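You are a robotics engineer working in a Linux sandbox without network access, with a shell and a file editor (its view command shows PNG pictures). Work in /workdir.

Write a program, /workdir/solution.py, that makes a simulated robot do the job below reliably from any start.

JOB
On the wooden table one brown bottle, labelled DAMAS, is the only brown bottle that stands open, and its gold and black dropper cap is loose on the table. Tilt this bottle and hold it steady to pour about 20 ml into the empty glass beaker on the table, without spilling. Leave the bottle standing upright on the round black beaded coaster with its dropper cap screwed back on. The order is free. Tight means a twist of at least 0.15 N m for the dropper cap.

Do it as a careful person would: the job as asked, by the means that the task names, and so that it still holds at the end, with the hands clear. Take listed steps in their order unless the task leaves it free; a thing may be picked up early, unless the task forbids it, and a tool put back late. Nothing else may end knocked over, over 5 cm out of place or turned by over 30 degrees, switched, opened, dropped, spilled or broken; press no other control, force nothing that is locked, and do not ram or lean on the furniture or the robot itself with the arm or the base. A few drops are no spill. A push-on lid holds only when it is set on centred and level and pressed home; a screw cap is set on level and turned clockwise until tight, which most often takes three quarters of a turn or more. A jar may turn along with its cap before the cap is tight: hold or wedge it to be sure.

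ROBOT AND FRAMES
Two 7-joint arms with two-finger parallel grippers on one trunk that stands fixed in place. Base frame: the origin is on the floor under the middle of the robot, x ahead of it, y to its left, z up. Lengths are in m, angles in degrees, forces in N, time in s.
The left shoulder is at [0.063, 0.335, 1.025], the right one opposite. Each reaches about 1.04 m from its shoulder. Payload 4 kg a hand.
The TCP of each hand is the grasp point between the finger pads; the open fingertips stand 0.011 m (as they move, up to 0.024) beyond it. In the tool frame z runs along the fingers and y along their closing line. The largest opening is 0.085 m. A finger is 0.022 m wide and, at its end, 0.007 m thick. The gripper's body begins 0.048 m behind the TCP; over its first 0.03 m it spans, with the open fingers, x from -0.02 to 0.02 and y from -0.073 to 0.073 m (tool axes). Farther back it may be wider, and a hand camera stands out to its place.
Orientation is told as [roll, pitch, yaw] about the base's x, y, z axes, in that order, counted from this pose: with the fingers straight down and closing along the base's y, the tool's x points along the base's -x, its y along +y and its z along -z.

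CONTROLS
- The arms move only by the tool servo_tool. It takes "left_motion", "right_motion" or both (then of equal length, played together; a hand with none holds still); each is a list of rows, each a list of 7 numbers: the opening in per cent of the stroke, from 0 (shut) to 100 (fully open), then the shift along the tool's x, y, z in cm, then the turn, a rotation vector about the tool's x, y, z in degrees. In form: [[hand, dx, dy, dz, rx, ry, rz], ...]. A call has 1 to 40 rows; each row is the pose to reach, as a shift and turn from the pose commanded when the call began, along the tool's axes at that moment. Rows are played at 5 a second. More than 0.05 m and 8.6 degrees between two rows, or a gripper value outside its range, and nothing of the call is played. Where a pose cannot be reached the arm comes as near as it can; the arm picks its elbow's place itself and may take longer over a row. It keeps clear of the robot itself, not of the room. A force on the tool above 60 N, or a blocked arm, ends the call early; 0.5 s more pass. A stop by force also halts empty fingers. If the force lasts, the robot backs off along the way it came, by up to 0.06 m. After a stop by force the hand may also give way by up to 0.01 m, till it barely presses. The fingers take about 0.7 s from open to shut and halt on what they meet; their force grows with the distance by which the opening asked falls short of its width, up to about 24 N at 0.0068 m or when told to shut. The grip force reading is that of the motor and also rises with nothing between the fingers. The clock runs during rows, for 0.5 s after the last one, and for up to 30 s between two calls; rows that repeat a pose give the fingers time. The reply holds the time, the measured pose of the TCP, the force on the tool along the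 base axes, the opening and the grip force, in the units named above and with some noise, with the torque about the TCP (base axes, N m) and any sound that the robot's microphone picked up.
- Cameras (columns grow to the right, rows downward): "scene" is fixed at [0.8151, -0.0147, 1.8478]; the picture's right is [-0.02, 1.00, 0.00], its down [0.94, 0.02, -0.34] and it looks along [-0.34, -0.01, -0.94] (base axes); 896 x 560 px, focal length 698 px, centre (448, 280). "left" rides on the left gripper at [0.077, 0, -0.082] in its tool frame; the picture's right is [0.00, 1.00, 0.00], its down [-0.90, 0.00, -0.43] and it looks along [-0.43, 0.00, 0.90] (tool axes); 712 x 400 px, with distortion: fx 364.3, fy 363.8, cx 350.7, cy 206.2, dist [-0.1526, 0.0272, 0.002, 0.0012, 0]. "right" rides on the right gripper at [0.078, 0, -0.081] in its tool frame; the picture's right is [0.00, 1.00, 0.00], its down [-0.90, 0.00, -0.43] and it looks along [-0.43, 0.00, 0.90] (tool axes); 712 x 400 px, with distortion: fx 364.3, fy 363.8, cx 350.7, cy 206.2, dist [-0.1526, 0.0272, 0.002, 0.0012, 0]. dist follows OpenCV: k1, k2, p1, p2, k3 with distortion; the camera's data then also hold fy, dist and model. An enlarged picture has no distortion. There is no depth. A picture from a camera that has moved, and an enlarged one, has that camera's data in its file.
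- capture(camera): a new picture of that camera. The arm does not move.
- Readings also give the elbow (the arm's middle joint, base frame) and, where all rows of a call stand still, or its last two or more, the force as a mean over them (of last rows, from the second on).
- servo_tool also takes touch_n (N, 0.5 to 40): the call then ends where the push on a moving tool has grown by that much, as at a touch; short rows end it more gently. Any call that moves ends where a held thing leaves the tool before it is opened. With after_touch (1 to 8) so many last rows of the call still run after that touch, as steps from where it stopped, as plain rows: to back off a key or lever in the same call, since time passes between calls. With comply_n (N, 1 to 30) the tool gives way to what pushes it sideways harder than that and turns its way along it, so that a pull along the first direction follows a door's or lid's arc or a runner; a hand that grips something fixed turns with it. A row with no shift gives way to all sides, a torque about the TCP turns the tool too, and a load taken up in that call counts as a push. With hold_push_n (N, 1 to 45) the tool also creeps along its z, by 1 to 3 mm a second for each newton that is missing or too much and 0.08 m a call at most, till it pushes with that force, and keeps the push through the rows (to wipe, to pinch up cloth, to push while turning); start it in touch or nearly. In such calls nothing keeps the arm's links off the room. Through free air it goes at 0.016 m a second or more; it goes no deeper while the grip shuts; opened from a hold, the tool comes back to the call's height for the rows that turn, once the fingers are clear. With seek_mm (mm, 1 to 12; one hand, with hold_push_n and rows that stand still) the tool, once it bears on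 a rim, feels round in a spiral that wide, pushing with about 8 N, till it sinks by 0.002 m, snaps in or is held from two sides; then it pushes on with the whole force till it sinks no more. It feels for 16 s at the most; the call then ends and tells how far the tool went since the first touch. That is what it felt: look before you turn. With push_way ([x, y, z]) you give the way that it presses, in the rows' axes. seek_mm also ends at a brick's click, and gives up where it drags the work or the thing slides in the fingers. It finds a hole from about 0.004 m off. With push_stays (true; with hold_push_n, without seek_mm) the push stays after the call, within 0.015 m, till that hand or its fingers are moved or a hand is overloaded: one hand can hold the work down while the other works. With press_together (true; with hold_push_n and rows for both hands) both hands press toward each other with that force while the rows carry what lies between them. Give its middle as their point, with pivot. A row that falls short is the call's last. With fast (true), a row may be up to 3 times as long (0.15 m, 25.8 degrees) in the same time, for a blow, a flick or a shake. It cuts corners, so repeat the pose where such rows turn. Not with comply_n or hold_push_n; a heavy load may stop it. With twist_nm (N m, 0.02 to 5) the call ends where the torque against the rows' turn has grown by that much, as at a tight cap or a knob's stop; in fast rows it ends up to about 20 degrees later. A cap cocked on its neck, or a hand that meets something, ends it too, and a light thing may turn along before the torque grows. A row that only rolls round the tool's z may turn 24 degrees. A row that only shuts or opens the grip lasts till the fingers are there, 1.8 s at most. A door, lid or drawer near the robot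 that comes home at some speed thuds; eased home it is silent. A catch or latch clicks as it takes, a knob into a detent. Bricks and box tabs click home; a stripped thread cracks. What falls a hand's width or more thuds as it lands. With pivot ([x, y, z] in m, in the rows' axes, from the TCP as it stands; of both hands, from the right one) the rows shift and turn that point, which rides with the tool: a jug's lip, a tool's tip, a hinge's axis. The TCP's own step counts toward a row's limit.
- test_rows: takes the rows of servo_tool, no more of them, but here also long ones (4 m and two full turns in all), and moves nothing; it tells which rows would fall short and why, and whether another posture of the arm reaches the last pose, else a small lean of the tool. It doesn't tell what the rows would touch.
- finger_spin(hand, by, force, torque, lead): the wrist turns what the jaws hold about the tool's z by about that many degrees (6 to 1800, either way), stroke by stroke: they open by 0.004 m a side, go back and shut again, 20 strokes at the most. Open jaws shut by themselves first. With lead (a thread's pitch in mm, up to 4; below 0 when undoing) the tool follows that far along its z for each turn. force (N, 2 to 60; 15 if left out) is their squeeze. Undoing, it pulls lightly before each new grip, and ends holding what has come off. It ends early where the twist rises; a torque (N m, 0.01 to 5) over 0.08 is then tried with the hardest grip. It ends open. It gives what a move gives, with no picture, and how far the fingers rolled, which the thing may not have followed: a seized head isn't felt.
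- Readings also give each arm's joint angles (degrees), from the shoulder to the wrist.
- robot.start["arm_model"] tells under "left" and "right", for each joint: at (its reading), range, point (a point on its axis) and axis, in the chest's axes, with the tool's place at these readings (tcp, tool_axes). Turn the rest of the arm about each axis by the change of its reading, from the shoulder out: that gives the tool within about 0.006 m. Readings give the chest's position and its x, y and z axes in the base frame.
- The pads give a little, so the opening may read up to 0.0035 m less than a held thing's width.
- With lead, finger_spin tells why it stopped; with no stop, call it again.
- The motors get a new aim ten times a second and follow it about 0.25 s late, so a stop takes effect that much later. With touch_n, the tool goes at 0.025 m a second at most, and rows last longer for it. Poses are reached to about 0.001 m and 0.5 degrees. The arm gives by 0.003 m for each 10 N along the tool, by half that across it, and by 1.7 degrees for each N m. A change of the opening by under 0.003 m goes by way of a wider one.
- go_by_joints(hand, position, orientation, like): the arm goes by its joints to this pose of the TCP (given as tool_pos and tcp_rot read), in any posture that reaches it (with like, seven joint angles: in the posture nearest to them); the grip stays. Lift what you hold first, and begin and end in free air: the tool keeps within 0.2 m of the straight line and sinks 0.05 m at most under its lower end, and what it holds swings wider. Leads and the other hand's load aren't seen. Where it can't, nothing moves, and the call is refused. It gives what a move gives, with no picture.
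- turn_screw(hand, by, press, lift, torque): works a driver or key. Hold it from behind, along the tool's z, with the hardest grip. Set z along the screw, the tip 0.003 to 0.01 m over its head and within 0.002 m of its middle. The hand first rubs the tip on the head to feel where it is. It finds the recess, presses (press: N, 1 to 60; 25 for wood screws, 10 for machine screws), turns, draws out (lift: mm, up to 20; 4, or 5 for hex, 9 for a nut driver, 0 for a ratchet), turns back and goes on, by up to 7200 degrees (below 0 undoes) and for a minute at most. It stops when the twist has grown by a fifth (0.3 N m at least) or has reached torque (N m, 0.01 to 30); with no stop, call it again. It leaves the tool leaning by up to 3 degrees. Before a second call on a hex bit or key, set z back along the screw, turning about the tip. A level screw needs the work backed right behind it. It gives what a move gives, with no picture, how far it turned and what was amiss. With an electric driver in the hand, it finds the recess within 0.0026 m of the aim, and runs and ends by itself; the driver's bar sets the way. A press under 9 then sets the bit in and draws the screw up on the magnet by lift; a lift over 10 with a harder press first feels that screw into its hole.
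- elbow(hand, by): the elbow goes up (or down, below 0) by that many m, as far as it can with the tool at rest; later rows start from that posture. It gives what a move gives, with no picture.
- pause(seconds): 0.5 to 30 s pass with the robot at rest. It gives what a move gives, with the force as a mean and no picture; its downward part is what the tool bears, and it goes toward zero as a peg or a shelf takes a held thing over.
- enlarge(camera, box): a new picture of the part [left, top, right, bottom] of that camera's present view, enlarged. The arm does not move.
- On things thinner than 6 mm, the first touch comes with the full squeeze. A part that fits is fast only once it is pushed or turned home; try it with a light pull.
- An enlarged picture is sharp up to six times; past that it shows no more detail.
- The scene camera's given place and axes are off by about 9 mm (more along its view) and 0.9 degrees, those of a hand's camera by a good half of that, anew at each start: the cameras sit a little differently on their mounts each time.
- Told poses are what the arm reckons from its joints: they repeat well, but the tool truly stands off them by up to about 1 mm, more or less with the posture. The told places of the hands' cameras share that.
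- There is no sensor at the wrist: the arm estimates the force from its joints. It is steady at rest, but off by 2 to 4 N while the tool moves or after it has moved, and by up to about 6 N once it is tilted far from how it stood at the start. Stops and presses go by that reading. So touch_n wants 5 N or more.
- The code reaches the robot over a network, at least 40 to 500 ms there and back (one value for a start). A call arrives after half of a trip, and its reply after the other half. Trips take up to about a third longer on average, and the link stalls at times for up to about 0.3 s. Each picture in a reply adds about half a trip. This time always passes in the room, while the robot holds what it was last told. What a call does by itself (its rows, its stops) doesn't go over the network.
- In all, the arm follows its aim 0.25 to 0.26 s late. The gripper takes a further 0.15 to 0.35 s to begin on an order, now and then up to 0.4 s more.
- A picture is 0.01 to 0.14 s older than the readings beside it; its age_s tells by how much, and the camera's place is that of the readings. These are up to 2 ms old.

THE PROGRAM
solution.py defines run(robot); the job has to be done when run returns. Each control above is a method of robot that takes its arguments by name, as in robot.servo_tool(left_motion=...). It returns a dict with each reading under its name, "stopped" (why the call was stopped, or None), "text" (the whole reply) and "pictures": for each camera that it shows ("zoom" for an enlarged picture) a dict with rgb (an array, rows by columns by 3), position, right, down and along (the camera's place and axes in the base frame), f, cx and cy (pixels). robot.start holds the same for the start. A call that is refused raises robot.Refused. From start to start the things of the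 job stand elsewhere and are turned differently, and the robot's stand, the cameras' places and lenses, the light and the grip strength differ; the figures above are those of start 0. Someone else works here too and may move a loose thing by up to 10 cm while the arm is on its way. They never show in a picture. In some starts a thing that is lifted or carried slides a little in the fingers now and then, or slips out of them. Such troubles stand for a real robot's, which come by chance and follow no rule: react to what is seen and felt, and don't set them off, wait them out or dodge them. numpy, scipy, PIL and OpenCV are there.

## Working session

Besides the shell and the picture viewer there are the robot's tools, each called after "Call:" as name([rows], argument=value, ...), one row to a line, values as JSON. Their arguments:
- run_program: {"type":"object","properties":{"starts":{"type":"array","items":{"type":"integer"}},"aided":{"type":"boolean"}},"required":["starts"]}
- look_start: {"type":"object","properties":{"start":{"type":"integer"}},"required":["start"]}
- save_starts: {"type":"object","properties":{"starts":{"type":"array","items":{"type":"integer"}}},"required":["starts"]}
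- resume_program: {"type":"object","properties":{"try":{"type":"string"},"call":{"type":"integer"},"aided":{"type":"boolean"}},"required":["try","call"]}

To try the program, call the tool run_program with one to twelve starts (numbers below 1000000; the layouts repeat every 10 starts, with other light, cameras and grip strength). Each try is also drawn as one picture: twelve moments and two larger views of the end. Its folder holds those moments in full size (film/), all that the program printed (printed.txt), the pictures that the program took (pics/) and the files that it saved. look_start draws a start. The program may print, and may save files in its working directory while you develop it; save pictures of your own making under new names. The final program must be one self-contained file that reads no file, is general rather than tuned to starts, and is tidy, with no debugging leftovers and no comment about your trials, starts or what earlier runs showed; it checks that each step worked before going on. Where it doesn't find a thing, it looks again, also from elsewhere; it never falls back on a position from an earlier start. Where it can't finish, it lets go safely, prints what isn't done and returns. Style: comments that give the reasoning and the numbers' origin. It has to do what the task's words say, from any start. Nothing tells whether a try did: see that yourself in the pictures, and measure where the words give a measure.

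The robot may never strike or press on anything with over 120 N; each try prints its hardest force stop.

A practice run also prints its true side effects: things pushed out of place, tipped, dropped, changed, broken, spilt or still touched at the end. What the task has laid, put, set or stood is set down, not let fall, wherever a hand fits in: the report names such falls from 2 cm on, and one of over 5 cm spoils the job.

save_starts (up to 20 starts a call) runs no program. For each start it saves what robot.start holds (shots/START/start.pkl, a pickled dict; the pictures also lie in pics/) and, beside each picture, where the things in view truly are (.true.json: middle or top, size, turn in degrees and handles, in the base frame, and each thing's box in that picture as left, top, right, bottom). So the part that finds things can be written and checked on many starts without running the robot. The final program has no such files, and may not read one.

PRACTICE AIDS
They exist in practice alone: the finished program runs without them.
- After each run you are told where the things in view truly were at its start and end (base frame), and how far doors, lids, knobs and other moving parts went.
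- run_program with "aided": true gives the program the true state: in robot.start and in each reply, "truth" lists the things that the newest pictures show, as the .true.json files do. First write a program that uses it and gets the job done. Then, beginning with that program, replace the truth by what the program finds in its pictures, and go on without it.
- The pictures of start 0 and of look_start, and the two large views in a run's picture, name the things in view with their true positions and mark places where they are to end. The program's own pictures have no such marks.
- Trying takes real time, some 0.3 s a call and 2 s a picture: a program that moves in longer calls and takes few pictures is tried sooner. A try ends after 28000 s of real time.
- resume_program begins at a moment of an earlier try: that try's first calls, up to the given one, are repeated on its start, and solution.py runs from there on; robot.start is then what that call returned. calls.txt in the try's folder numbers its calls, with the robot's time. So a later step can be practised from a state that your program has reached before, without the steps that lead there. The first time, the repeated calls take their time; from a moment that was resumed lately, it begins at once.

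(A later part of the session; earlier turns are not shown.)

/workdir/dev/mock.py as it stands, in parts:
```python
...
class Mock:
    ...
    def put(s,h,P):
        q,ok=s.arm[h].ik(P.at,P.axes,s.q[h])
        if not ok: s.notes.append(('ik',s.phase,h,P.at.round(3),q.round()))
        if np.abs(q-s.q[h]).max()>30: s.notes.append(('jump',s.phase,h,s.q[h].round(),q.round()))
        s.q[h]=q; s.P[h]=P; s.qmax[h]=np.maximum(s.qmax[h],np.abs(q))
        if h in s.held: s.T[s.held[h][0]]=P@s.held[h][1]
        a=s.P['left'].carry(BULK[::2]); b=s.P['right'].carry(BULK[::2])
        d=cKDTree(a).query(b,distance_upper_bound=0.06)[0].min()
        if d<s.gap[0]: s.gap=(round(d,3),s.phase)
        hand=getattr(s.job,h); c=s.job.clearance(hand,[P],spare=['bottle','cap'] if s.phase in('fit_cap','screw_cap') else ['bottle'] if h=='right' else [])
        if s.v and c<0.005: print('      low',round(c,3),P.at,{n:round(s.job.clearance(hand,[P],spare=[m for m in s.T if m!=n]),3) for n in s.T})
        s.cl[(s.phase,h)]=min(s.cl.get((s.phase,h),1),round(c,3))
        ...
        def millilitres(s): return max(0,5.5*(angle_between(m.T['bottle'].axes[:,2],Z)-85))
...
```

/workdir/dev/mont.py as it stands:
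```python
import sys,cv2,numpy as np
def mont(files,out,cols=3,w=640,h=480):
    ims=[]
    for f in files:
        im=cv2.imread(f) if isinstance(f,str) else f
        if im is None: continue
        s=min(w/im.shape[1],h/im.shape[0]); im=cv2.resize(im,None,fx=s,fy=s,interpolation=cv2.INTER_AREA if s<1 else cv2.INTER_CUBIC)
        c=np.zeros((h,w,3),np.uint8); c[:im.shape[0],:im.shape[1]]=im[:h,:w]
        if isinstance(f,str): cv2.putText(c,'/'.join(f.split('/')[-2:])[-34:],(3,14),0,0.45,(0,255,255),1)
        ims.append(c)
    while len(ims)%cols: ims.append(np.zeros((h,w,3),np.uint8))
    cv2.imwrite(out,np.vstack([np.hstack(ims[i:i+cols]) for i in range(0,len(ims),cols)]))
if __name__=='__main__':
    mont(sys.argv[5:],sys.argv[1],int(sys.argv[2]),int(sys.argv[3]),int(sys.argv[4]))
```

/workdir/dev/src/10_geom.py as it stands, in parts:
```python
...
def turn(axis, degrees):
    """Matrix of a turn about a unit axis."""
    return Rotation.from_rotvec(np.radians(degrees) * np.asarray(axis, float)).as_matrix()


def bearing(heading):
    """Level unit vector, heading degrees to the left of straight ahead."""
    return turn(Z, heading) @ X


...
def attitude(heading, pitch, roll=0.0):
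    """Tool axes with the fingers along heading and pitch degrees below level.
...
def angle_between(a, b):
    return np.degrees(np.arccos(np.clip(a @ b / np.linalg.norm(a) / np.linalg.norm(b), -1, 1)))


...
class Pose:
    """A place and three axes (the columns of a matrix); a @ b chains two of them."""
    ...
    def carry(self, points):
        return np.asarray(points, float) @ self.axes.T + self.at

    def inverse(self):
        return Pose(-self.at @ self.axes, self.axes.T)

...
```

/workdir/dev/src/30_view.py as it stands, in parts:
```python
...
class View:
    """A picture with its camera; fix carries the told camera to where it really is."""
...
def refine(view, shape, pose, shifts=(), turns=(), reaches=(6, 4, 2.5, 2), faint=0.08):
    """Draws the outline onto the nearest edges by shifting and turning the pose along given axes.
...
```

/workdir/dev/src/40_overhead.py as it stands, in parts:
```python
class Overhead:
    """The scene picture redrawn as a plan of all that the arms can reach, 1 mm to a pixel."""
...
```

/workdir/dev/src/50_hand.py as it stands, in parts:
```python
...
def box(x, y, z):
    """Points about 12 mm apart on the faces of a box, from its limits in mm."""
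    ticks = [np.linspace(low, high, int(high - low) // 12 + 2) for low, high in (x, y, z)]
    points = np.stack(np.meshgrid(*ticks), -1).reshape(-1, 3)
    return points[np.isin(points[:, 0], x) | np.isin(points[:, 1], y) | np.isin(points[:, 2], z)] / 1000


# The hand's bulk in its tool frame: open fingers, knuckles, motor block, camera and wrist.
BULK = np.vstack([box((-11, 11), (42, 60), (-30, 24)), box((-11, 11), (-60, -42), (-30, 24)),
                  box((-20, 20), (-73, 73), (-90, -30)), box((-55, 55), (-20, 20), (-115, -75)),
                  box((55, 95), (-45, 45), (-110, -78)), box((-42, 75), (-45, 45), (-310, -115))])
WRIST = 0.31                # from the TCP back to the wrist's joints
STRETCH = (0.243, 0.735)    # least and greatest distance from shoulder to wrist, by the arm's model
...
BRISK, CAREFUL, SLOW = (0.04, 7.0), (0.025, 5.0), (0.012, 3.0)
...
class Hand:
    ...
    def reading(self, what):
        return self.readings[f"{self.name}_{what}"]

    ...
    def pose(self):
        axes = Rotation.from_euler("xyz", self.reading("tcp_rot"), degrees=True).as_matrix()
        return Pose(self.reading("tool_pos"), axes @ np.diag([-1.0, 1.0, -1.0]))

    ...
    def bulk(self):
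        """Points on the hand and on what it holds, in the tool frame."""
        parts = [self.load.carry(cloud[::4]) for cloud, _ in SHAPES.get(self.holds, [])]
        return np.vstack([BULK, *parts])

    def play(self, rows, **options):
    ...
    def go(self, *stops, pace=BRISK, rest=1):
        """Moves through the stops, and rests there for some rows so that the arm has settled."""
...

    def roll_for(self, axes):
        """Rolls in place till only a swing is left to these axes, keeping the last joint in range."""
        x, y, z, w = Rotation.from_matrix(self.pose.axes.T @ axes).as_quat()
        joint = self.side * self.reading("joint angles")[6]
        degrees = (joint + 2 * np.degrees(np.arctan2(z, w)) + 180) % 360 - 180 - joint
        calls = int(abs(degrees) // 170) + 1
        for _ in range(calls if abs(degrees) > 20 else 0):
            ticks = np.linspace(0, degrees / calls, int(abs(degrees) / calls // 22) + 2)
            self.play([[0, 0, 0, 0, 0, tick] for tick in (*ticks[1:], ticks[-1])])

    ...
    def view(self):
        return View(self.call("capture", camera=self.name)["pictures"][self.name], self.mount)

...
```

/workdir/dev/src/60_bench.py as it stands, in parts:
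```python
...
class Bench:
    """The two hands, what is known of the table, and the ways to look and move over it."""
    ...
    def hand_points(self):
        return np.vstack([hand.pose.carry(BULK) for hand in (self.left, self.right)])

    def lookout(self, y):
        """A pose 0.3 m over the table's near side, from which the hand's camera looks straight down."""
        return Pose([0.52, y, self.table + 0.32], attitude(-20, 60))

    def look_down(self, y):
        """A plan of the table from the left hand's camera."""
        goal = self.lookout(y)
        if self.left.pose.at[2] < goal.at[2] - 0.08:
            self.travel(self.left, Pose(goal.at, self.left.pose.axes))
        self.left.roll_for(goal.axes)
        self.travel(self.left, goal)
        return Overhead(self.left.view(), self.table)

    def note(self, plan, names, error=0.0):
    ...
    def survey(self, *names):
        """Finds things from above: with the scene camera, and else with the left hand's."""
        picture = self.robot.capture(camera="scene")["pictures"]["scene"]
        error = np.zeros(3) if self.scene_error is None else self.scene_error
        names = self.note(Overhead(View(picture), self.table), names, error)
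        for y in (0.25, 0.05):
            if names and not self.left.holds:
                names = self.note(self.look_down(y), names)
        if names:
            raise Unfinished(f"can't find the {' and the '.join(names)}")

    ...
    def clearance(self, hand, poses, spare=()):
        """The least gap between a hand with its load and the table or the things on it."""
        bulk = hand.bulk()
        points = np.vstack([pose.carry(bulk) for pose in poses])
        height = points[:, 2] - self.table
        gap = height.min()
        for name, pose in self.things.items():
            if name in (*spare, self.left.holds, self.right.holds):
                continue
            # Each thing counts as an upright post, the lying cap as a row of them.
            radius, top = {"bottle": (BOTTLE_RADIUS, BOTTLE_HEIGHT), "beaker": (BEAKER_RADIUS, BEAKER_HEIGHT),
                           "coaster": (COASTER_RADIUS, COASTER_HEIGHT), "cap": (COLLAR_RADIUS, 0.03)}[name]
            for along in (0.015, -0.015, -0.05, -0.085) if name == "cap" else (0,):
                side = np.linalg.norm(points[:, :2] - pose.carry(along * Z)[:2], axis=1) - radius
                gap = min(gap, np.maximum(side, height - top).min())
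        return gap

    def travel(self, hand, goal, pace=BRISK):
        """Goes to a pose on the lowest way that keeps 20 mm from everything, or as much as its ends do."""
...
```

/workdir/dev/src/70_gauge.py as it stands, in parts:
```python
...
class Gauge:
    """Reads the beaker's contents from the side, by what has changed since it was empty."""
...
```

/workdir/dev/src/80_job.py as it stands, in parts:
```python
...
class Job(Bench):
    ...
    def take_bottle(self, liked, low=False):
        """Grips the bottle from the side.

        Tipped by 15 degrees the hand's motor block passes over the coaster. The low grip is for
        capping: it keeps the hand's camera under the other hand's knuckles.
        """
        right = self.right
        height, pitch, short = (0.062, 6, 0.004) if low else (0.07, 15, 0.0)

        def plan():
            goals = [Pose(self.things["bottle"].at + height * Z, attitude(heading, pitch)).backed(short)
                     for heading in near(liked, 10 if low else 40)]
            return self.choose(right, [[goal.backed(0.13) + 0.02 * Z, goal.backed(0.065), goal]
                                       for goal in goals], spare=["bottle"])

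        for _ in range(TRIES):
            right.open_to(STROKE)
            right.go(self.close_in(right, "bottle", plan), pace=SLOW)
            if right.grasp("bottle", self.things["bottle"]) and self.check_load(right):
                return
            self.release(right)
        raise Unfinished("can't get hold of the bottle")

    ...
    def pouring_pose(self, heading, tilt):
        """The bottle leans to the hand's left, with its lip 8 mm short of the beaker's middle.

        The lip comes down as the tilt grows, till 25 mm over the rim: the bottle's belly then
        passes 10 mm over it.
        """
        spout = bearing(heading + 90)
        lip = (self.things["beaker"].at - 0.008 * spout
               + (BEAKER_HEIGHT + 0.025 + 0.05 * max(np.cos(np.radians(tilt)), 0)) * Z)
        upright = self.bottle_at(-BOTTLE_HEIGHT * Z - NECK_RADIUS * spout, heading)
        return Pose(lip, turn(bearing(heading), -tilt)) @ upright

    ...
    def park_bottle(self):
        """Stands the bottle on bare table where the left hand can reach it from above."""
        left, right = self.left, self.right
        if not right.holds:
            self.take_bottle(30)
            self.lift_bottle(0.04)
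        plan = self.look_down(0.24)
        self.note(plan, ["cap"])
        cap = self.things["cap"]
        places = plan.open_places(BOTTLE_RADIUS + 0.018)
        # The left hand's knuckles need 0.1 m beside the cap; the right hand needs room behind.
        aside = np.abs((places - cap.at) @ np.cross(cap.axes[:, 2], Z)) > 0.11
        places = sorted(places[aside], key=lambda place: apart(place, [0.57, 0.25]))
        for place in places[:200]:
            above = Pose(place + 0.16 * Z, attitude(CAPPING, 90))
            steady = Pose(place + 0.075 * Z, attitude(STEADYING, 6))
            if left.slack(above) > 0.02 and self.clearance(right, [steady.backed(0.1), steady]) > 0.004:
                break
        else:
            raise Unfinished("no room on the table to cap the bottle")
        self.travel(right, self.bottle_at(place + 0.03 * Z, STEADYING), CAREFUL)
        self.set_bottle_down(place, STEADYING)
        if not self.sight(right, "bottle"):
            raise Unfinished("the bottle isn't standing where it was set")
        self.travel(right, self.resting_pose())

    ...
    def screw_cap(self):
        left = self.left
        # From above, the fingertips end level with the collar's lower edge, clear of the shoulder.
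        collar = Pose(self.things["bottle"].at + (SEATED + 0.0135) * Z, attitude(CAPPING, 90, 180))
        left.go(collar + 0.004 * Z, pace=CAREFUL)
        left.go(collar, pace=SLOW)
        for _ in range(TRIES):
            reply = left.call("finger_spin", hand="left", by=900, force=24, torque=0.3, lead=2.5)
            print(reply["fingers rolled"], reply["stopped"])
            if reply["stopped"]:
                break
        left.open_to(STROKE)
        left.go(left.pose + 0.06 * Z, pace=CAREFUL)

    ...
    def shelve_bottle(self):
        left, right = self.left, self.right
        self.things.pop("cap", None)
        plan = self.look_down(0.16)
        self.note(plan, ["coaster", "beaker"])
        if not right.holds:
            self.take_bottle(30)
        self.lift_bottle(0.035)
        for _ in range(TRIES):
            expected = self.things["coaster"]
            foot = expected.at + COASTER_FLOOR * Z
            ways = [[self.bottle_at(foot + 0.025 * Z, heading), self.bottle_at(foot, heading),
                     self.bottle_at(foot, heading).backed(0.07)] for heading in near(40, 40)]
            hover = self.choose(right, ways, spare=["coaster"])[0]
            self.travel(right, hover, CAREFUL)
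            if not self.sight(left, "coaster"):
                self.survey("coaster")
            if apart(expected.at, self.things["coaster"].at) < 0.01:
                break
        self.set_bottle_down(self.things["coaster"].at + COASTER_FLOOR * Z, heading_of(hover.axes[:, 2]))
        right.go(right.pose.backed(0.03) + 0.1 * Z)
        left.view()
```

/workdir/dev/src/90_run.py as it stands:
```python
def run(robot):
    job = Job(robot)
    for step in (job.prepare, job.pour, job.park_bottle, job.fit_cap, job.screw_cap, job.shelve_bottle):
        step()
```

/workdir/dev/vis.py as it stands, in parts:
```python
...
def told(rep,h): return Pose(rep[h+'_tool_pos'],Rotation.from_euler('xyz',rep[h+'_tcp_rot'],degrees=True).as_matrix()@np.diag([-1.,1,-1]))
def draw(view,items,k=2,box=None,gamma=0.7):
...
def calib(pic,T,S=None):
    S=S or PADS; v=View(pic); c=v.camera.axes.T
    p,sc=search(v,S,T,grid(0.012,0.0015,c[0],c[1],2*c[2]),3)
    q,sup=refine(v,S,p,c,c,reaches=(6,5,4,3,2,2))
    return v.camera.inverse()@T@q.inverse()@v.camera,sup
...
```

```bash
cd /workdir; python3 - <<'E'
def sub(f,*pairs):
    s=open(f).read()
    for a,b in pairs:
        assert s.count(a)==1,(f,a,s.count(a))
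        s=s.replace(a,b)
    open(f,'w').write(s)
sub('dev/src/50_hand.py',
('''# The hand's bulk in its tool frame: open fingers, knuckles, motor block, camera and wrist.
BULK = np.vstack([box((-11, 11), (42, 60), (-30, 24)), box((-11, 11), (-60, -42), (-30, 24)),
                  box((-20, 20), (-73, 73), (-90, -30)), box((-55, 55), (-20, 20), (-115, -75)),
                  box((55, 95), (-45, 45), (-110, -78)), box((-42, 75), (-45, 45), (-310, -115))])
''','''# The hand's motor block, camera and wrist in its tool frame.
BODY = np.vstack([box((-55, 55), (-20, 20), (-115, -75)), box((55, 95), (-45, 45), (-110, -78)),
                  box((-42, 75), (-45, 45), (-310, -115))])
'''),
('''        parts = [self.load.carry(cloud[::4]) for cloud, _ in SHAPES.get(self.holds, [])]
        return np.vstack([BULK, *parts])
''','''        half = 500 * self.reading("width")
        side = np.vstack([box((-11, 11), (half, half + 16), (-30, 24)),
                          box((-20, 20), (0, 56 + 0.4 * half), (-90, -30))])
        load = [self.load.carry(cloud[::4]) for cloud, _ in SHAPES.get(self.holds, [])]
        return np.vstack([BODY, side, side * [1, -1, 1], *load])
'''),
('''    def roll_for(self, axes):
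        """Rolls in place till only a swing is left to these axes, keeping the last joint in range."""
        x, y, z, w = Rotation.from_matrix(self.pose.axes.T @ axes).as_quat()
        joint = self.side * self.reading("joint angles")[6]
        degrees = (joint + 2 * np.degrees(np.arctan2(z, w)) + 180) % 360 - 180 - joint
''','''    def twist_to(self, axes):
        """The roll that leaves only a swing to these axes, the way that the last joint allows."""
        *_, z, w = Rotation.from_matrix(self.pose.axes.T @ axes).as_quat()
        joint = self.side * self.reading("joint angles")[6]
        return (joint + 2 * np.degrees(np.arctan2(z, w)) + 180) % 360 - 180 - joint

    def roll_for(self, axes):
        degrees = self.twist_to(axes)
'''))
sub('dev/src/60_bench.py',
('hand.pose.carry(BULK)','hand.pose.carry(hand.bulk())'),
('''    def lookout(self, y):
        """A pose 0.3 m over the table's near side, from which the hand's camera looks straight down."""
        return Pose([0.52, y, self.table + 0.32], attitude(-20, 60))

    def look_down(self, y):
        """A plan of the table from the left hand's camera."""
        goal = self.lookout(y)
        if self.left.pose.at[2] < goal.at[2] - 0.08:
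            self.travel(self.left, Pose(goal.at, self.left.pose.axes))
        self.left.roll_for(goal.axes)
        self.travel(self.left, goal)
        return Overhead(self.left.view(), self.table)
''','''    def look_down(self, y):
        """A plan of the table from the left hand, high before it, whose camera then looks down."""
        left = self.left
        goal = Pose([0.46, y, self.table + 0.32], attitude(-35, 55))
        self.travel(left, goal @ Pose(axes=turn(Z, -left.twist_to(goal.axes))))
        left.roll_for(goal.axes)
        return Overhead(left.view(), self.table)
'''),
('for y in (0.25, 0.05):','for y in (0.28, 0.1):'),
('''"cap": (COLLAR_RADIUS, 0.03)}[name]''','''"cap": (COLLAR_RADIUS, 0.029)}[name]'''),
('''np.maximum(side, height - top).min())''','''np.maximum(side, points[:, 2] - pose.at[2] - top).min())'''),
('''        height = points[:, 2] - self.table
        gap = height.min()
''','''        gap = points[:, 2].min() - self.table
'''))
sub('dev/src/80_job.py',
('0.025 + 0.05 * max(np.cos(np.radians(tilt)), 0)) * Z','0.025 + BOTTLE_HEIGHT * max(np.cos(np.radians(tilt)) - 0.15, 0)) * Z'),
('self.look_down(0.24)','self.look_down(0.28)'),
('''        self.things.pop("cap", None)
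        plan = self.look_down(0.16)
''','''        plan = self.look_down(0.12)
        self.things.pop("cap", None)
'''),
('left.go(left.pose + 0.06 * Z, pace=CAREFUL)','left.go(left.pose + 0.03 * Z, pace=CAREFUL)'))
sub('dev/mock.py',("a=s.P['left'].carry(BULK[::2]); b=s.P['right'].carry(BULK[::2])","a=s.P['left'].carry(s.job.left.bulk()[:-100:2]); b=s.P['right'].carry(s.job.right.bulk()[:-50:2])"))
E
cat > dev/sub.py <<'E'
def sub(f,*pairs):
    f='/workdir/dev/src/'+f if '/' not in f else f
    s=open(f).read()
    for a,b in pairs:
        assert s.count(a)==1,(f,a,s.count(a))
        s=s.replace(a,b)
    open(f,'w').write(s)
E
python3 dev/mock.py | sed 's/np.float64//g'
```

```text
0 [17, 72, 95, 142, 190, 211] 71 gap ((0.006), 'fit_cap') L [ 36.  34.  27. 112.  61. 106. 166.] R [ 51.  52.  30. 135.  57. 108. 122.]
    {('pour', 'right'): -0.0, ('park_bottle', 'right'): 0.006, ('fit_cap', 'left'): 0.002, ('fit_cap', 'right'): 0.016, ('shelve_bottle', 'right'): -0.005}
1 [17, 74, 97, 143, 192, 213] 71 gap ((0.006), 'fit_cap') L [ 40.  36.  31. 113.  63. 106. 166.] R [ 52.  57.  59. 134.  62. 108. 121.]
    {('pour', 'right'): -0.0, ('park_bottle', 'right'): 0.004, ('fit_cap', 'left'): 0.002, ('fit_cap', 'right'): 0.014, ('shelve_bottle', 'right'): -0.005}
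2 [17, 72, 95, 141, 190, 211] 71 gap ((0.006), 'fit_cap') L [ 49.  35.  41. 112.  65. 106. 168.] R [ 57.  59.  44. 141.  71. 107. 124.]
    {('pour', 'right'): -0.0, ('park_bottle', 'right'): 0.006, ('fit_cap', 'left'): 0.002, ('fit_cap', 'right'): 0.016, ('shelve_bottle', 'right'): -0.005}
3 [17, 72, 95, 142, 190, 211] 71 gap ((0.006), 'fit_cap') L [ 35.  36.  26. 113.  61. 113. 166.] R [ 57.  59.  50. 137.  57. 106. 129.]
    {('pour', 'right'): -0.0, ('park_bottle', 'right'): 0.006, ('fit_cap', 'left'): 0.002, ('fit_cap', 'right'): 0.016, ('shelve_bottle', 'right'): -0.005}
4 [17, 72, 96, 142, 190, 212] 71 gap ((0.006), 'fit_cap') L [ 39.  42.  29. 104.  58. 107. 167.] R [ 64.  85.  89. 129.  48. 108. 121.]
    {('pour', 'right'): -0.0, ('park_bottle', 'right'): 0.004, ('fit_cap', 'left'): 0.002, ('fit_cap', 'right'): 0.014, ('shelve_bottle', 'right'): -0.007}
5 [14, 75, 99, 145, 194, 216] 72 gap ((0.005), 'fit_cap') L [ 81.  39.  65. 112.  65. 107. 166.] R [ 66.  56.  38. 138.  91. 106. 129.]
    {('pour', 'right'): -0.0, ('park_bottle', 'right'): 0.006, ('fit_cap', 'left'): 0.002, ('fit_cap', 'right'): 0.016, ('shelve_bottle', 'right'): -0.007}
    ('jump', 'pour', 'right', array([  6.,   4., -12., 129.,  15., -29., -10.]), array([ 19.,   7., -13., 129., -20., -32.,  16.]))
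6 [17, 72, 95, 141, 190, 211] 71 gap ((0.005), 'fit_cap') L [ 44.  35.  36. 112.  64. 106. 167.] R [ 70.  83.  86. 135.  66. 107. 127.]
    {('pour', 'right'): -0.0, ('park_bottle', 'right'): 0.004, ('fit_cap', 'left'): 0.002, ('fit_cap', 'right'): 0.014, ('shelve_bottle', 'right'): -0.005}
7 [17, 72, 96, 142, 191, 212] 71 gap ((0.006), 'fit_cap') L [ 43.  44.  29. 104.  50. 109. 166.] R [ 60.  75.  74. 129.  53. 107. 125.]
    {('pour', 'right'): -0.0, ('park_bottle', 'right'): 0.006, ('fit_cap', 'left'): 0.002, ('fit_cap', 'right'): 0.016, ('shelve_bottle', 'right'): -0.005}
8 [17, 73, 97, 143, 192, 213] 71 gap ((0.006), 'fit_cap') L [ 44.  43.  33. 105.  56. 109. 167.] R [ 47.  55.  37. 133.  48. 112. 128.]
    {('pour', 'right'): -0.0, ('park_bottle', 'right'): 0.006, ('fit_cap', 'left'): 0.002, ('fit_cap', 'right'): 0.016, ('shelve_bottle', 'right'): -0.007}
9 [17, 73, 97, 143, 192, 214] 71 gap ((0.005), 'fit_cap') L [ 40.  43.  28. 104.  54. 108. 166.] R [ 61.  84.  87. 131.  92. 113. 123.]
    {('pour', 'right'): -0.0, ('park_bottle', 'right'): 0.004, ('fit_cap', 'left'): 0.002, ('fit_cap', 'right'): 0.014, ('shelve_bottle', 'right'): -0.007}
    ('ik', 'prepare', 'right', array([ 0.357, -0.117,  1.254]), array([ 34.,  10.,  -1.,  56.,   0., 113., 123.]))
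    ('ik', 'prepare', 'right', array([ 0.357, -0.117,  1.254]), array([ 35.,  10.,  -1.,  57.,   0., 113., 102.]))
    ('ik', 'prepare', 'right', array([ 0.357, -0.117,  1.254]), array([ 35.,  10.,  -1.,  57.,   0., 113.,  80.]))
    ('ik', 'prepare', 'right', array([ 0.357, -0.117,  1.254]), array([ 35.,  10.,  -1.,  57.,   0., 113.,  59.]))
```

```bash
cd /workdir; cat > /tmp/w/t2.py <<'E'
exec(open('/workdir/dev/vis.py').read())
class R: start=pickle.load(open('shots/0/start.pkl','rb'))
j=Job(R); j.things={'beaker':Pose([0.7,-0.15,0.94])}; r=j.right; r.holds='bottle'; r.readings['right_width']=0.0455
for hg in (0.07,0.065):
  r.load=Pose([0,0,hg],attitude(0,15)).inverse()
  for k in (0,0.06,0.1):
    out=[]
    for t in (30,40,45,50,57,62,68,75,80,85,90,95,100):
        p=j.pouring_pose(0,t)+-k*max(0,np.cos(np.radians(t))-0.3)*Y
        out.append(j.clearance(r,[p])*1000)
    print(hg,k,np.round(out))
E
python3 /tmp/w/t2.py
```

```text
0.07 0 [29. 15. 11.  9.  7.  2.  1.  6.  9.  8. 11. 13. 15.]
0.07 0.06 [29. 22. 20. 15. 10.  3.  4.  6.  9.  8. 11. 13. 15.]
0.07 0.1 [34. 30. 26. 19. 12.  8.  6.  6.  9.  8. 11. 13. 15.]
0.065 0 [24. 11. 11. 10.  4. -0.  4.  9.  9.  8. 11. 13. 15.]
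0.065 0.06 [24. 20. 18. 16.  9.  6.  7.  9.  9.  8. 11. 13. 15.]
0.065 0.1 [33. 28. 25. 21. 12. 11.  9.  9.  9.  8. 11. 13. 15.]
```

```bash
cd /workdir; python3 - <<'E'
import sys; sys.path.insert(0,'dev')
from sub import sub
sub('80_job.py',
('''        """The bottle leans to the hand's left, with its lip 8 mm short of the beaker's middle.

        The lip comes down as the tilt grows, till 25 mm over the rim: the bottle's belly then
        passes 10 mm over it.
        """
        spout = bearing(heading + 90)
        lip = (self.things["beaker"].at - 0.008 * spout
               + (BEAKER_HEIGHT + 0.025 + BOTTLE_HEIGHT * max(np.cos(np.radians(tilt)) - 0.15, 0)) * Z)
''','''        """The bottle leans to the hand's left, with its lip 8 mm short of the beaker's middle.

        Level, the lip is 25 mm over the rim and the bottle's belly 10 mm. While the bottle is
        steeper, the lip stays higher and farther back, or the lower finger would meet the glass.
        """
        spout, steep = bearing(heading + 90), np.cos(np.radians(tilt))
        lip = (self.things["beaker"].at - (0.008 + 0.1 * max(steep - 0.3, 0)) * spout
               + (BEAKER_HEIGHT + 0.025 + BOTTLE_HEIGHT * max(steep - 0.15, 0)) * Z)
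'''),('(0.07, 15, 0.0)','(0.067, 15, 0.0)'))
E
cat > dev/spy.py <<'E'
# ---- development shim
import pickle, time, traceback, base64, os
np.set_printoptions(precision=4, suppress=True, linewidth=200)
_NAMES={'bottle':'dropper bottle','beaker':'glass beaker','coaster':'beaded black coaster','cap':'dropper cap'}
_MID={'bottle':0.0635,'beaker':0.0365,'coaster':0.0105,'cap':-0.0368}
class Spy:
    def __init__(s,robot,n=0):
        s.r=robot; s.start=robot.start; s.Refused=robot.Refused; s.n=n; s.truth={}; s.t0=time.time(); s.log=[]; s.t=0; s.keep('start',{},robot.start)
    def keep(s,name,args,rep):
        for t in rep.get('truth') or []: s.truth[t['name']]=t
        s.t=rep.get('time_s',s.t)
        r={k:v for k,v in rep.items() if k not in('pictures','text')}
        r['pictures']={c:{k:v for k,v in p.items() if k!='rgb'} for c,p in (rep.get('pictures') or {}).items()}
        if 'sound' in rep.get('text',''): print('   SOUND',[l for l in rep['text'].split('\n') if 'sound' in l])
        if rep.get('stopped'): print('   stop',s.n,rep['stopped'][:110])
        s.log.append(dict(n=s.n,name=name,args=args,rep=r,wall=time.time()-s.t0))
    def save(s): pickle.dump(s.log,open('log.pkl','wb'))
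    def __getattr__(s,name):
        def f(**k):
            rep=getattr(s.r,name)(**k); s.n+=1; s.keep(name,k,rep); return rep
        return f
    def err(s,name,pose):
        t=s.truth.get(_NAMES[name])
        return None if t is None else np.round(1000*(pose.carry(_MID[name]*Z)-t['centre']),1)
    def true(s,name):
        t=s.truth[_NAMES[name]]; c=np.array(t['centre'],float)
        if name=='cap': return Pose(c-0.0368*bearing(t['yaw']+90),turn(Z,t['yaw']+270)@turn(Y,90))
        return Pose([c[0],c[1],t['foot_top_z'][0]])
def _state(job):
    P=lambda p: None if p is None else (p.at.tolist(),p.axes.tolist())
    return dict(table=float(job.table),scene_error=None if job.scene_error is None else job.scene_error.tolist(),things={k:P(v) for k,v in job.things.items()},
      hands={h.name:dict(opening=h.opening,mount=P(h.mount),holds=h.holds,load=P(h.load)) for h in(job.left,job.right)},
      extra={k:v for k,v in job.__dict__.items() if isinstance(v,(bool,int,float,str))})
def _restore(job,d):
    P=lambda p: None if p is None else Pose(p[0],np.array(p[1]))
    job.__dict__.update(d['extra']); job.table=d['table']; job.scene_error=None if d['scene_error'] is None else np.array(d['scene_error']); job.things={k:P(v) for k,v in d['things'].items()}
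    for h in(job.left,job.right):
        e=d['hands'][h.name]; h.opening=e['opening']; h.mount=P(e['mount']); h.holds=e['holds']; h.load=P(e['load'])
_plain_run=run
def run(robot):
    spy=Spy(robot,_RESUME['n'] if _RESUME else 0); sup=[]; marks=[]
    f0=fit
    def fit1(*a,**k):
        r=f0(*a,**k); sup.append(r[1].round(2).tolist()); return r
    globals()['fit']=fit1
    def watch(meth):
        m0=getattr(Bench,meth)
        def g(self,hand,*a,**k):
            sup.clear(); st=_state(self); n0=spy.n; c0=time.process_time(); ok=m0(self,hand,*a,**k)
            name=a[0] if meth=='sight' else hand.holds
            pose=self.things[name] if meth=='sight' else hand.pose@hand.load
            e=spy.err(name,pose)
            spy.log.append(dict(name='@'+meth,n=n0+1,hand=hand.name,thing=name,before=st,after=_state(self),ok=ok,err=e,truth=spy.truth.get(_NAMES[name])))
            print(f'  [{n0+1} {spy.t:.0f}s] {meth} {hand.name} {name} {ok} err {e} sup {sup} at {pose.at}',f'lean {angle_between(pose.axes[:,2],Z):.1f}/{(spy.truth.get(_NAMES[name]) or {}).get("tilt")}' if meth!='sight' else '',f'cpu {time.process_time()-c0:.2f}')
            if _ASSIST and meth=='sight' and e is not None and (not ok or np.abs(e).max()>5):
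                print('   ASSISTED'); self.things[name]=spy.true(name); ok=True
                if self.scene_error is None: self.scene_error=np.zeros(3)
            return ok
        setattr(Bench,meth,g)
    watch('sight'); watch('check_load')
    n0=Bench.note
    def note(self,plan,names,*a):
        r=n0(self,plan,names,*a); print(f'  [{spy.n} {spy.t:.0f}s] note',{n:spy.err(n,self.things[n]) if n not in r else 'missing' for n in names}); return r
    Bench.note=note
    live=[not _RESUME]
    for nm in _STEPS:
        def mk(nm,m0):
            def g(self,*a,**k):
                if not live[0]:
                    if nm!=_RESUME['step']: return
                    live[0]=True; _restore(self,_RESUME['state'])
                print(f'== {nm} after call {spy.n}, t={spy.t:.0f}, wall={time.time()-spy.t0:.0f}'); spy.log.append(dict(name='@step',step=nm,n=spy.n,state=_state(self))); spy.save()
                if nm==_STOP: raise SystemError('stop')
                return m0(self,*a,**k)
            return g
        setattr(Job,nm,mk(nm,getattr(Job,nm)))
    try: _plain_run(spy)
    except Exception: print(traceback.format_exc())
    print(f'== end after call {spy.n}, t={spy.t:.0f}, wall={time.time()-spy.t0:.0f}, began {time.strftime("%H:%M:%S",time.gmtime(spy.t0))}'); spy.save()
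E
cat > dev/build.py <<'E'
import glob,sys,pickle,re
a=dict(x.split('=') if '=' in x else (x,'1') for x in sys.argv[1:])
src=''.join(open(f).read() for f in sorted(glob.glob('/workdir/dev/src/*.py')))
if 'final' not in a:
    res=None
    if 'resume' in a:
        run,step=a['resume'].split(':'); log=pickle.load(open(f'/workdir/runs/{run}/log.pkl','rb'))
        e=[x for x in log if x['name']=='@step' and x['step']==step][int(a.get('k',0))]; res=dict(n=e['n'],step=step,state=e['state']); print('resume at call',e['n'])
    steps=['prepare','pour','park_bottle','fit_cap','screw_cap','shelve_bottle']
    src+=f"\n_ASSIST={'assist' in a}\n_STOP={a.get('stop')!r}\n_STEPS={steps}\n_RESUME={res!r}\n".replace('np.float64','float')+open('/workdir/dev/spy.py').read()
    if 'extra' in a: src+=open(a['extra']).read()
open('/workdir/solution.py','w').write(src); compile(src,'s','exec'); print(len(src.split('\n')),'lines')
E
python3 dev/build.py assist; python3 dev/mock.py | sed 's/np.float64//g' | head -4
cat > /tmp/w/t3.py <<'E'
exec(open('/workdir/dev/vis.py').read())
R='/workdir/runs/005_start0/'
st=pickle.load(open('/workdir/shots/0/start.pkl','rb')); fix,_=calib(st['pictures']['right'],told(st,'right'))
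v=View(load(R+'r50'),fix); K=Pose([0.679,-0.158,0.94])
t=time.time(); p,s=fit(v,SHAPES['beaker'],K+[0.01,-0.015,0],0.035,(X,Y)); print(p.at,s,time.time()-t)
t=time.time(); p2,s=fit(v,SHAPES['beaker'],K+[0.06,-0.05,0],0.12,(X,Y)); print(p2.at,s,time.time()-t)
z=View(load(R+'p80_0'),fix); q,s=refine(z,SHAPES['beaker'],p,(X,Y)); print(q.at,s)
cv2.imwrite('/tmp/w/a.png',np.vstack([draw(v,[(SHAPES['beaker'],p,(0,0,255))]),draw(z,[(SHAPES['beaker'],q,(0,0,255))])]))
class H:
    n='p80_0'
    def view(s): return v
    def close_up(s,*a): return View(load(R+s.n),fix)
h=H(); g=Gauge(h,q)
for n in ['p82_0','p84_3']+[f'p{a}_{k}' for a in (86,88,90) for k in range(4)]+['p90_7','q','q2']:
    h.n=n; print(n,round(g.millilitres(),1))
E
python3 /tmp/w/t3.py
```

```text
1095 lines
0 [17, 72, 95, 141, 190, 211] 71 gap ((0.007), 'fit_cap') L [ 36.  34.  27. 112.  61. 106. 166.] R [ 58.  51.  41. 135.  58. 108. 122.]
    {('pour', 'right'): 0.006, ('park_bottle', 'right'): 0.006, ('fit_cap', 'left'): 0.002, ('fit_cap', 'right'): 0.016, ('shelve_bottle', 'right'): -0.005}
1 [17, 74, 97, 143, 192, 213] 71 gap ((0.006), 'fit_cap') L [ 40.  36.  31. 113.  63. 106. 166.] R [ 52.  57.  59. 134.  61. 108. 121.]
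    {('pour', 'right'): 0.006, ('park_bottle', 'right'): 0.004, ('fit_cap', 'left'): 0.002, ('fit_cap', 'right'): 0.014, ('shelve_bottle', 'right'): -0.005}
[ 0.6828 -0.1544  0.94  ] [0.557  0.3562] 0.04362058639526367
[ 0.6032 -0.0695  0.94  ] [0.3556 0.095 ] 0.06912970542907715
[ 0.6828 -0.1542  0.94  ] [0.5789 0.    ]
p82_0 0.0
p84_3 0.0
p86_0 0.0
p86_1 0.0
p86_2 0.0
p86_3 0.0
p88_0 12.1
p88_1 15.3
p88_2 13.0
p88_3 13.9
p90_0 24.7
p90_1 26.9
p90_2 29.6
p90_3 29.6
p90_7 28.7
q 28.7
q2 28.7
```

View /tmp/w/a.png

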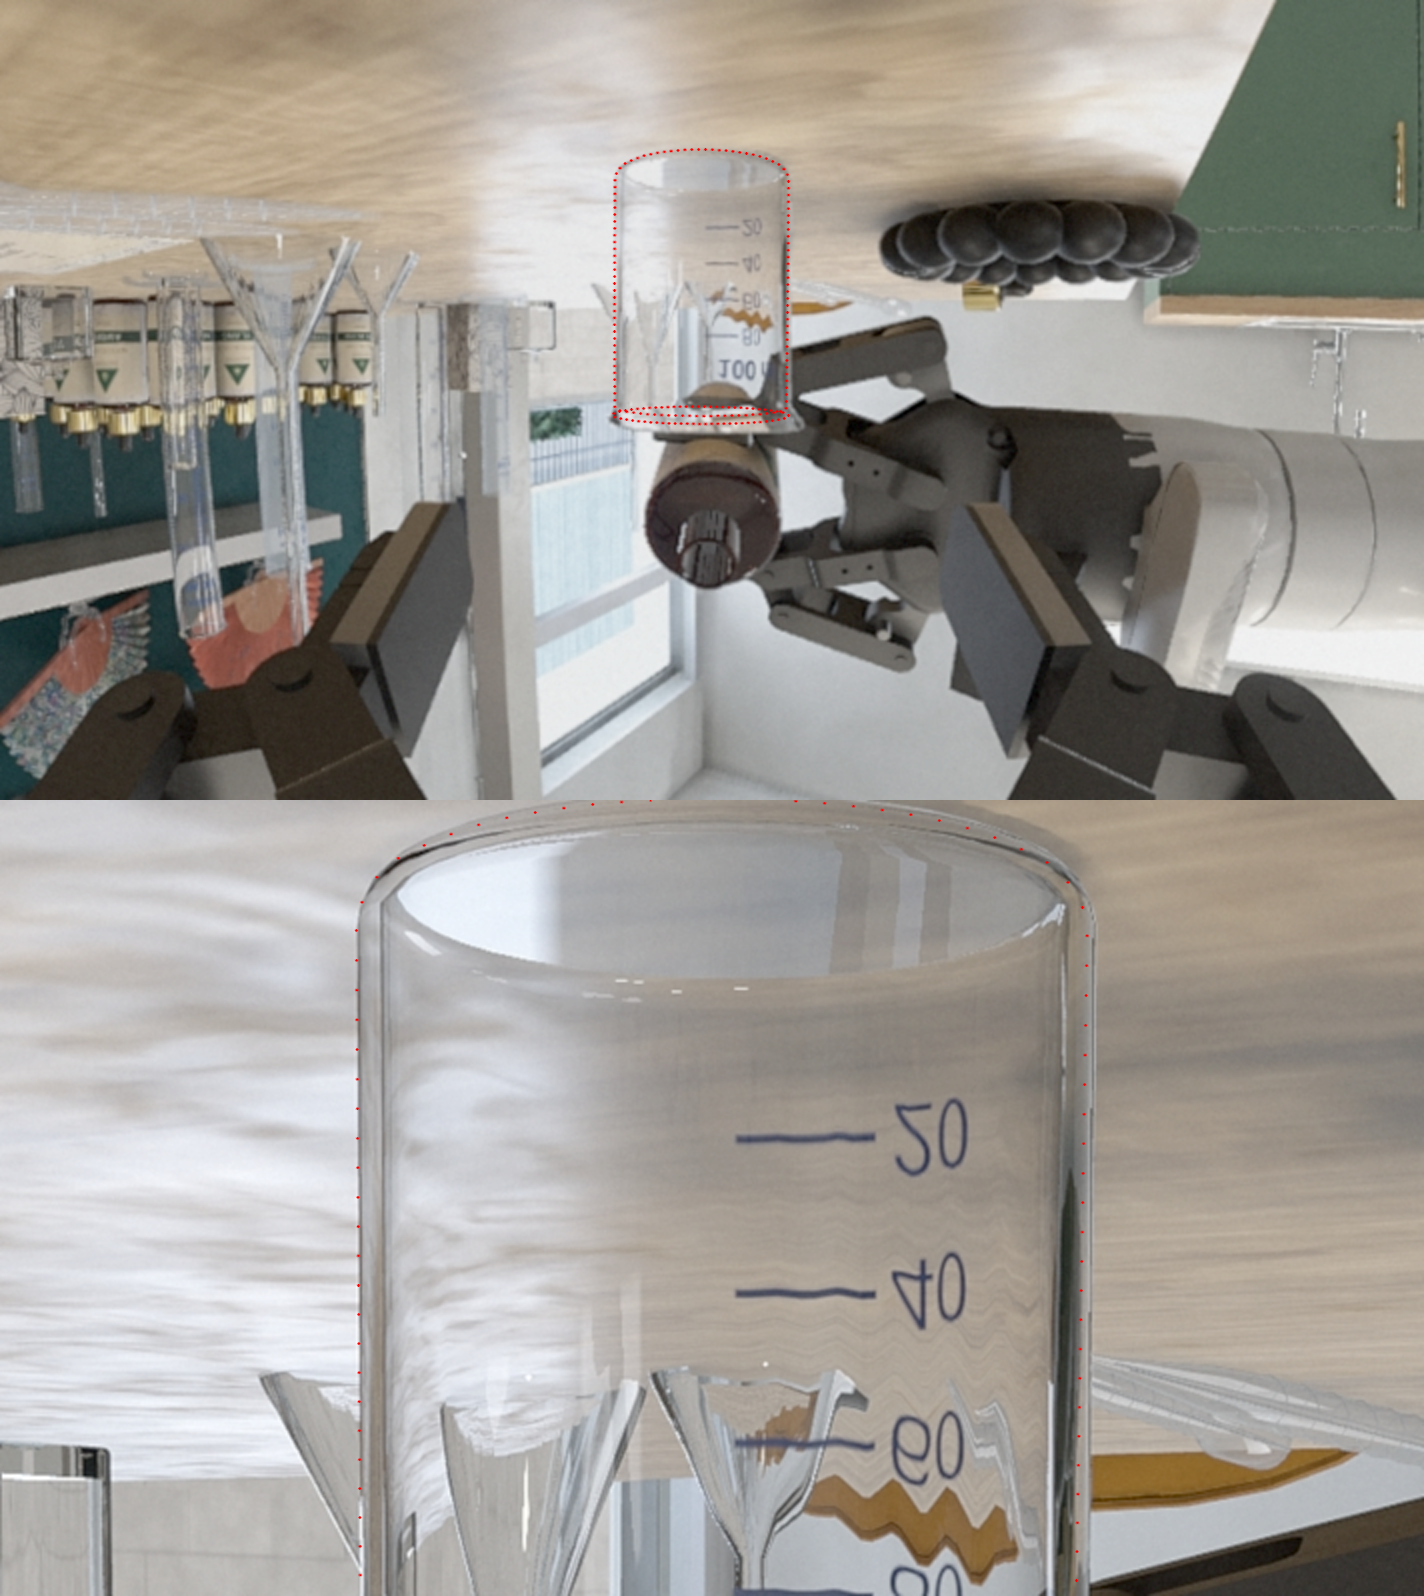

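Call:
run_program(starts=[1,5], aided=true)

```text
start 1: the program ran to its end; ended at 78 s after 47 calls; force stops 0; side effects: none; picture: runs/011_start1/film.png
truly, at the start (base frame, m): dropper bottle middle [0.667, 0.172, 1.003], turned -86.0 degrees; glass beaker middle [0.81, -0.1, 0.977], turned -90.0 degrees; beaded black coaster middle [0.602, -0.055, 0.951], turned 91.0 degrees; dropper cap middle [0.677, 0.11, 0.955], turned -90.0 degrees
truly, at the end (base frame, m): dropper bottle middle [0.667, 0.174, 1.003], turned -86.0 degrees; glass beaker middle [0.81, -0.1, 0.977], turned -90.0 degrees; beaded black coaster middle [0.602, -0.055, 0.951], turned 91.0 degrees; dropper cap middle [0.677, 0.11, 0.955], turned -90.0 degrees; short plastic pipette middle [0.8, 0.231, 0.945], turned 178.0 degrees; small glass funnel middle [0.856, 0.166, 0.985], turned -90.0 degrees; long plastic pipette middle [0.775, 0.296, 0.947], turned -177.0 degrees; long glass funnel middle [0.925, 0.163, 1.045], turned -90.0 degrees; small glass funnel middle [0.925, -0.089, 0.985], turned -90.0 degrees; long glass funnel middle [0.915, -0.151, 1.043], turned -90.0 degrees
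== prepare after call 0, t=0, wall=0
  [1 0s] note {'bottle': array([  2. , -23. ,   0.5]), 'beaker': array([ -1. , -21. ,  -0.5]), 'coaster': array([  2. , -20. ,  -0.5]), 'cap': array([  0.8, -23. ,  -0.5])}
== pour after call 7, t=21, wall=43
  [10 25s] sight right bottle True err [-0.3 -0.1  0.1] sup [[0.38, 0.68, 0.57]] at [0.6667 0.1719 0.9396]  cpu 0.07
  [12 27s] sight right bottle True err [ 0.1 -0.2  0.1] sup [[0.47, 0.75, 0.58]] at [0.6671 0.1718 0.9396]  cpu 0.07
  [15 32s] check_load right bottle False err [ 0.1 -0.2  0.1] sup [[0.41, 0.54, 0.29], [0.5, 0.39, 0.33]] at [0.6671 0.1718 0.9396] lean 0.0/0 cpu 1.41
  [20 39s] sight right bottle True err [-0.1  0.2  0.1] sup [[0.46, 0.78, 0.6]] at [0.6669 0.1722 0.9396]  cpu 0.04
  [22 40s] sight right bottle True err [-0.   0.1  0.1] sup [[0.49, 0.77, 0.57]] at [0.667  0.1721 0.9396]  cpu 0.05
  [25 45s] check_load right bottle False err [-0.  -0.9 -0.9] sup [[0.21, 0.35, 0.34], [0.22, 0.35, 0.34]] at [0.667  0.1721 0.9396] lean 0.0/0 cpu 1.21
  [30 52s] sight right bottle True err [-0.2  0.   0.1] sup [[0.44, 0.74, 0.6]] at [0.6668 0.173  0.9396]  cpu 0.04
  [32 54s] sight right bottle True err [ 0.3 -0.2  0.1] sup [[0.53, 0.76, 0.59]] at [0.6673 0.1728 0.9396]  cpu 0.06
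  [35 59s] check_load right bottle False err [ 0.3 -0.2  0.1] sup [[0.4, 0.52, 0.22], [0.46, 0.45, 0.34]] at [0.6673 0.1728 0.9396] lean 0.0/0 cpu 1.39
  [40 67s] sight right bottle True err [-0.3  0.2  0.1] sup [[0.45, 0.75, 0.6]] at [0.6667 0.1732 0.9396]  cpu 0.04
  [42 68s] sight right bottle True err [0.6 0.  0.1] sup [[0.5, 0.76, 0.59]] at [0.6676 0.173  0.9396]  cpu 0.06
  [45 73s] check_load right bottle False err [ 0.6 -1.  -0.9] sup [[0.24, 0.29, 0.27], [0.25, 0.29, 0.23]] at [0.6676 0.173  0.9396] lean 0.0/0 cpu 1.46
Traceback (most recent call last):
  File "solution.py", line 1092, in run
    try: _plain_run(spy)
         ~~~~~~~~~~^^^^^
  File "solution.py", line 1010, in run
    step()
    ~~~~^^
  File "solution.py", line 1089, in g
    return m0(self,*a,**k)
  File "solution.py", line 855, in pour
    self.take_bottle(30)
    ~~~~~~~~~~~~~~~~^^^^
  File "solution.py", line 795, in take_bottle
    raise Unfinished("can't get hold of the bottle")
<run_path>.Unfinished: can't get hold of the bottle

== end after call 47, t=78, wall=216, began 18:38:51

start 5: the program ran to its end; ended at 80 s after 46 calls; force stops 0; side effects: none; picture: runs/011_start5/film.png
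truly, at the start (base frame, m): dropper bottle middle [0.638, 0.15, 1.003], turned -19.0 degrees; glass beaker middle [0.647, -0.253, 0.977], turned -175.0 degrees; beaded black coaster middle [0.682, -0.127, 0.951], turned -90.0 degrees
truly, at the end (base frame, m): dropper bottle middle [0.638, 0.149, 1.003], turned -20.0 degrees; glass beaker middle [0.647, -0.253, 0.977], turned -175.0 degrees; beaded black coaster middle [0.682, -0.127, 0.951], turned -90.0 degrees; dropper cap middle [0.677, 0.06, 0.955], turned -90.0 degrees; short plastic pipette middle [0.8, 0.181, 0.945], turned 178.0 degrees; long plastic pipette middle [0.775, 0.246, 0.947], turned -177.0 degrees; small glass funnel middle [0.856, 0.116, 0.985], turned -90.0 degrees; long glass funnel middle [0.925, 0.113, 1.045], turned -90.0 degrees
== prepare after call 0, t=0, wall=0
  [1 0s] note {'bottle': array([-19. ,   7. ,   0.5]), 'beaker': array([-15. ,   9. ,  -0.5]), 'coaster': array([-14. ,  12. ,  -0.5]), 'cap': None}
== pour after call 6, t=16, wall=34
  [9 22s] sight right bottle True err [-0.9 -0.8  0.2] sup [[0.69, 0.85, 0.46]] at [0.6371 0.1492 0.9397]  cpu 0.07
  [11 24s] sight right bottle True err [-0.9 -0.8  0.2] sup [[0.71, 0.62, 0.64]] at [0.6371 0.1492 0.9397]  cpu 0.07
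  [14 29s] check_load right bottle False err [-0.9 -0.8  0.2] sup [[0.46, 0.49, 0.22], [0.55, 0.41, 0.25]] at [0.6371 0.1492 0.9397] lean 0.0/0 cpu 1.59
  [19 37s] sight right bottle True err [-0.9 -1.   0.2] sup [[0.66, 0.86, 0.62]] at [0.6371 0.149  0.9397]  cpu 0.04
  [21 39s] sight right bottle True err [-0.9 -0.9  0.2] sup [[0.66, 0.67, 0.68]] at [0.6371 0.1491 0.9397]  cpu 0.06
  [24 44s] check_load right bottle False err [-0.9  0.1 -0.8] sup [[0.29, 0.27, 0.29], [0.41, 0.33, 0.23]] at [0.6371 0.1491 0.9397] lean 0.0/0 cpu 1.35
  [29 51s] sight right bottle True err [-1.3 -1.   0.2] sup [[0.67, 0.84, 0.61]] at [0.6367 0.148  0.9397]  cpu 0.04
  [31 53s] sight right bottle True err [-1.4 -1.   0.2] sup [[0.65, 0.64, 0.65]] at [0.6366 0.148  0.9397]  cpu 0.06
  [34 59s] check_load right bottle False err [-1.4  0.  -0.8] sup [[0.32, 0.24, 0.28], [0.42, 0.35, 0.23]] at [0.6366 0.148  0.9397] lean 0.0/0 cpu 1.42
  [39 67s] sight right bottle True err [-0.8 -0.2  0.2] sup [[0.86, 0.74, 0.58]] at [0.6372 0.1478 0.9397]  cpu 0.04
  [41 69s] sight right bottle True err [-1.2 -0.4  0.2] sup [[0.78, 0.67, 0.58]] at [0.6368 0.1476 0.9397]  cpu 0.06
  [44 75s] check_load right bottle False err [-1.2 -0.4 -0.8] sup [[0.22, 0.43, 0.31], [0.31, 0.33, 0.17]] at [0.6368 0.1476 0.9397] lean 0.0/0 cpu 1.47
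Traceback (most recent call last):
  File "solution.py", line 1092, in run
    try: _plain_run(spy)
         ~~~~~~~~~~^^^^^
  File "solution.py", line 1010, in run
    step()
    ~~~~^^
  File "solution.py", line 1089, in g
    return m0(self,*a,**k)
  File "solution.py", line 855, in pour
    self.take_bottle(30)
    ~~~~~~~~~~~~~~~~^^^^
  File "solution.py", line 795, in take_bottle
    raise Unfinished("can't get hold of the bottle")
<run_path>.Unfinished: can't get hold of the bottle

== end after call 46, t=80, wall=218, began 18:38:49
```

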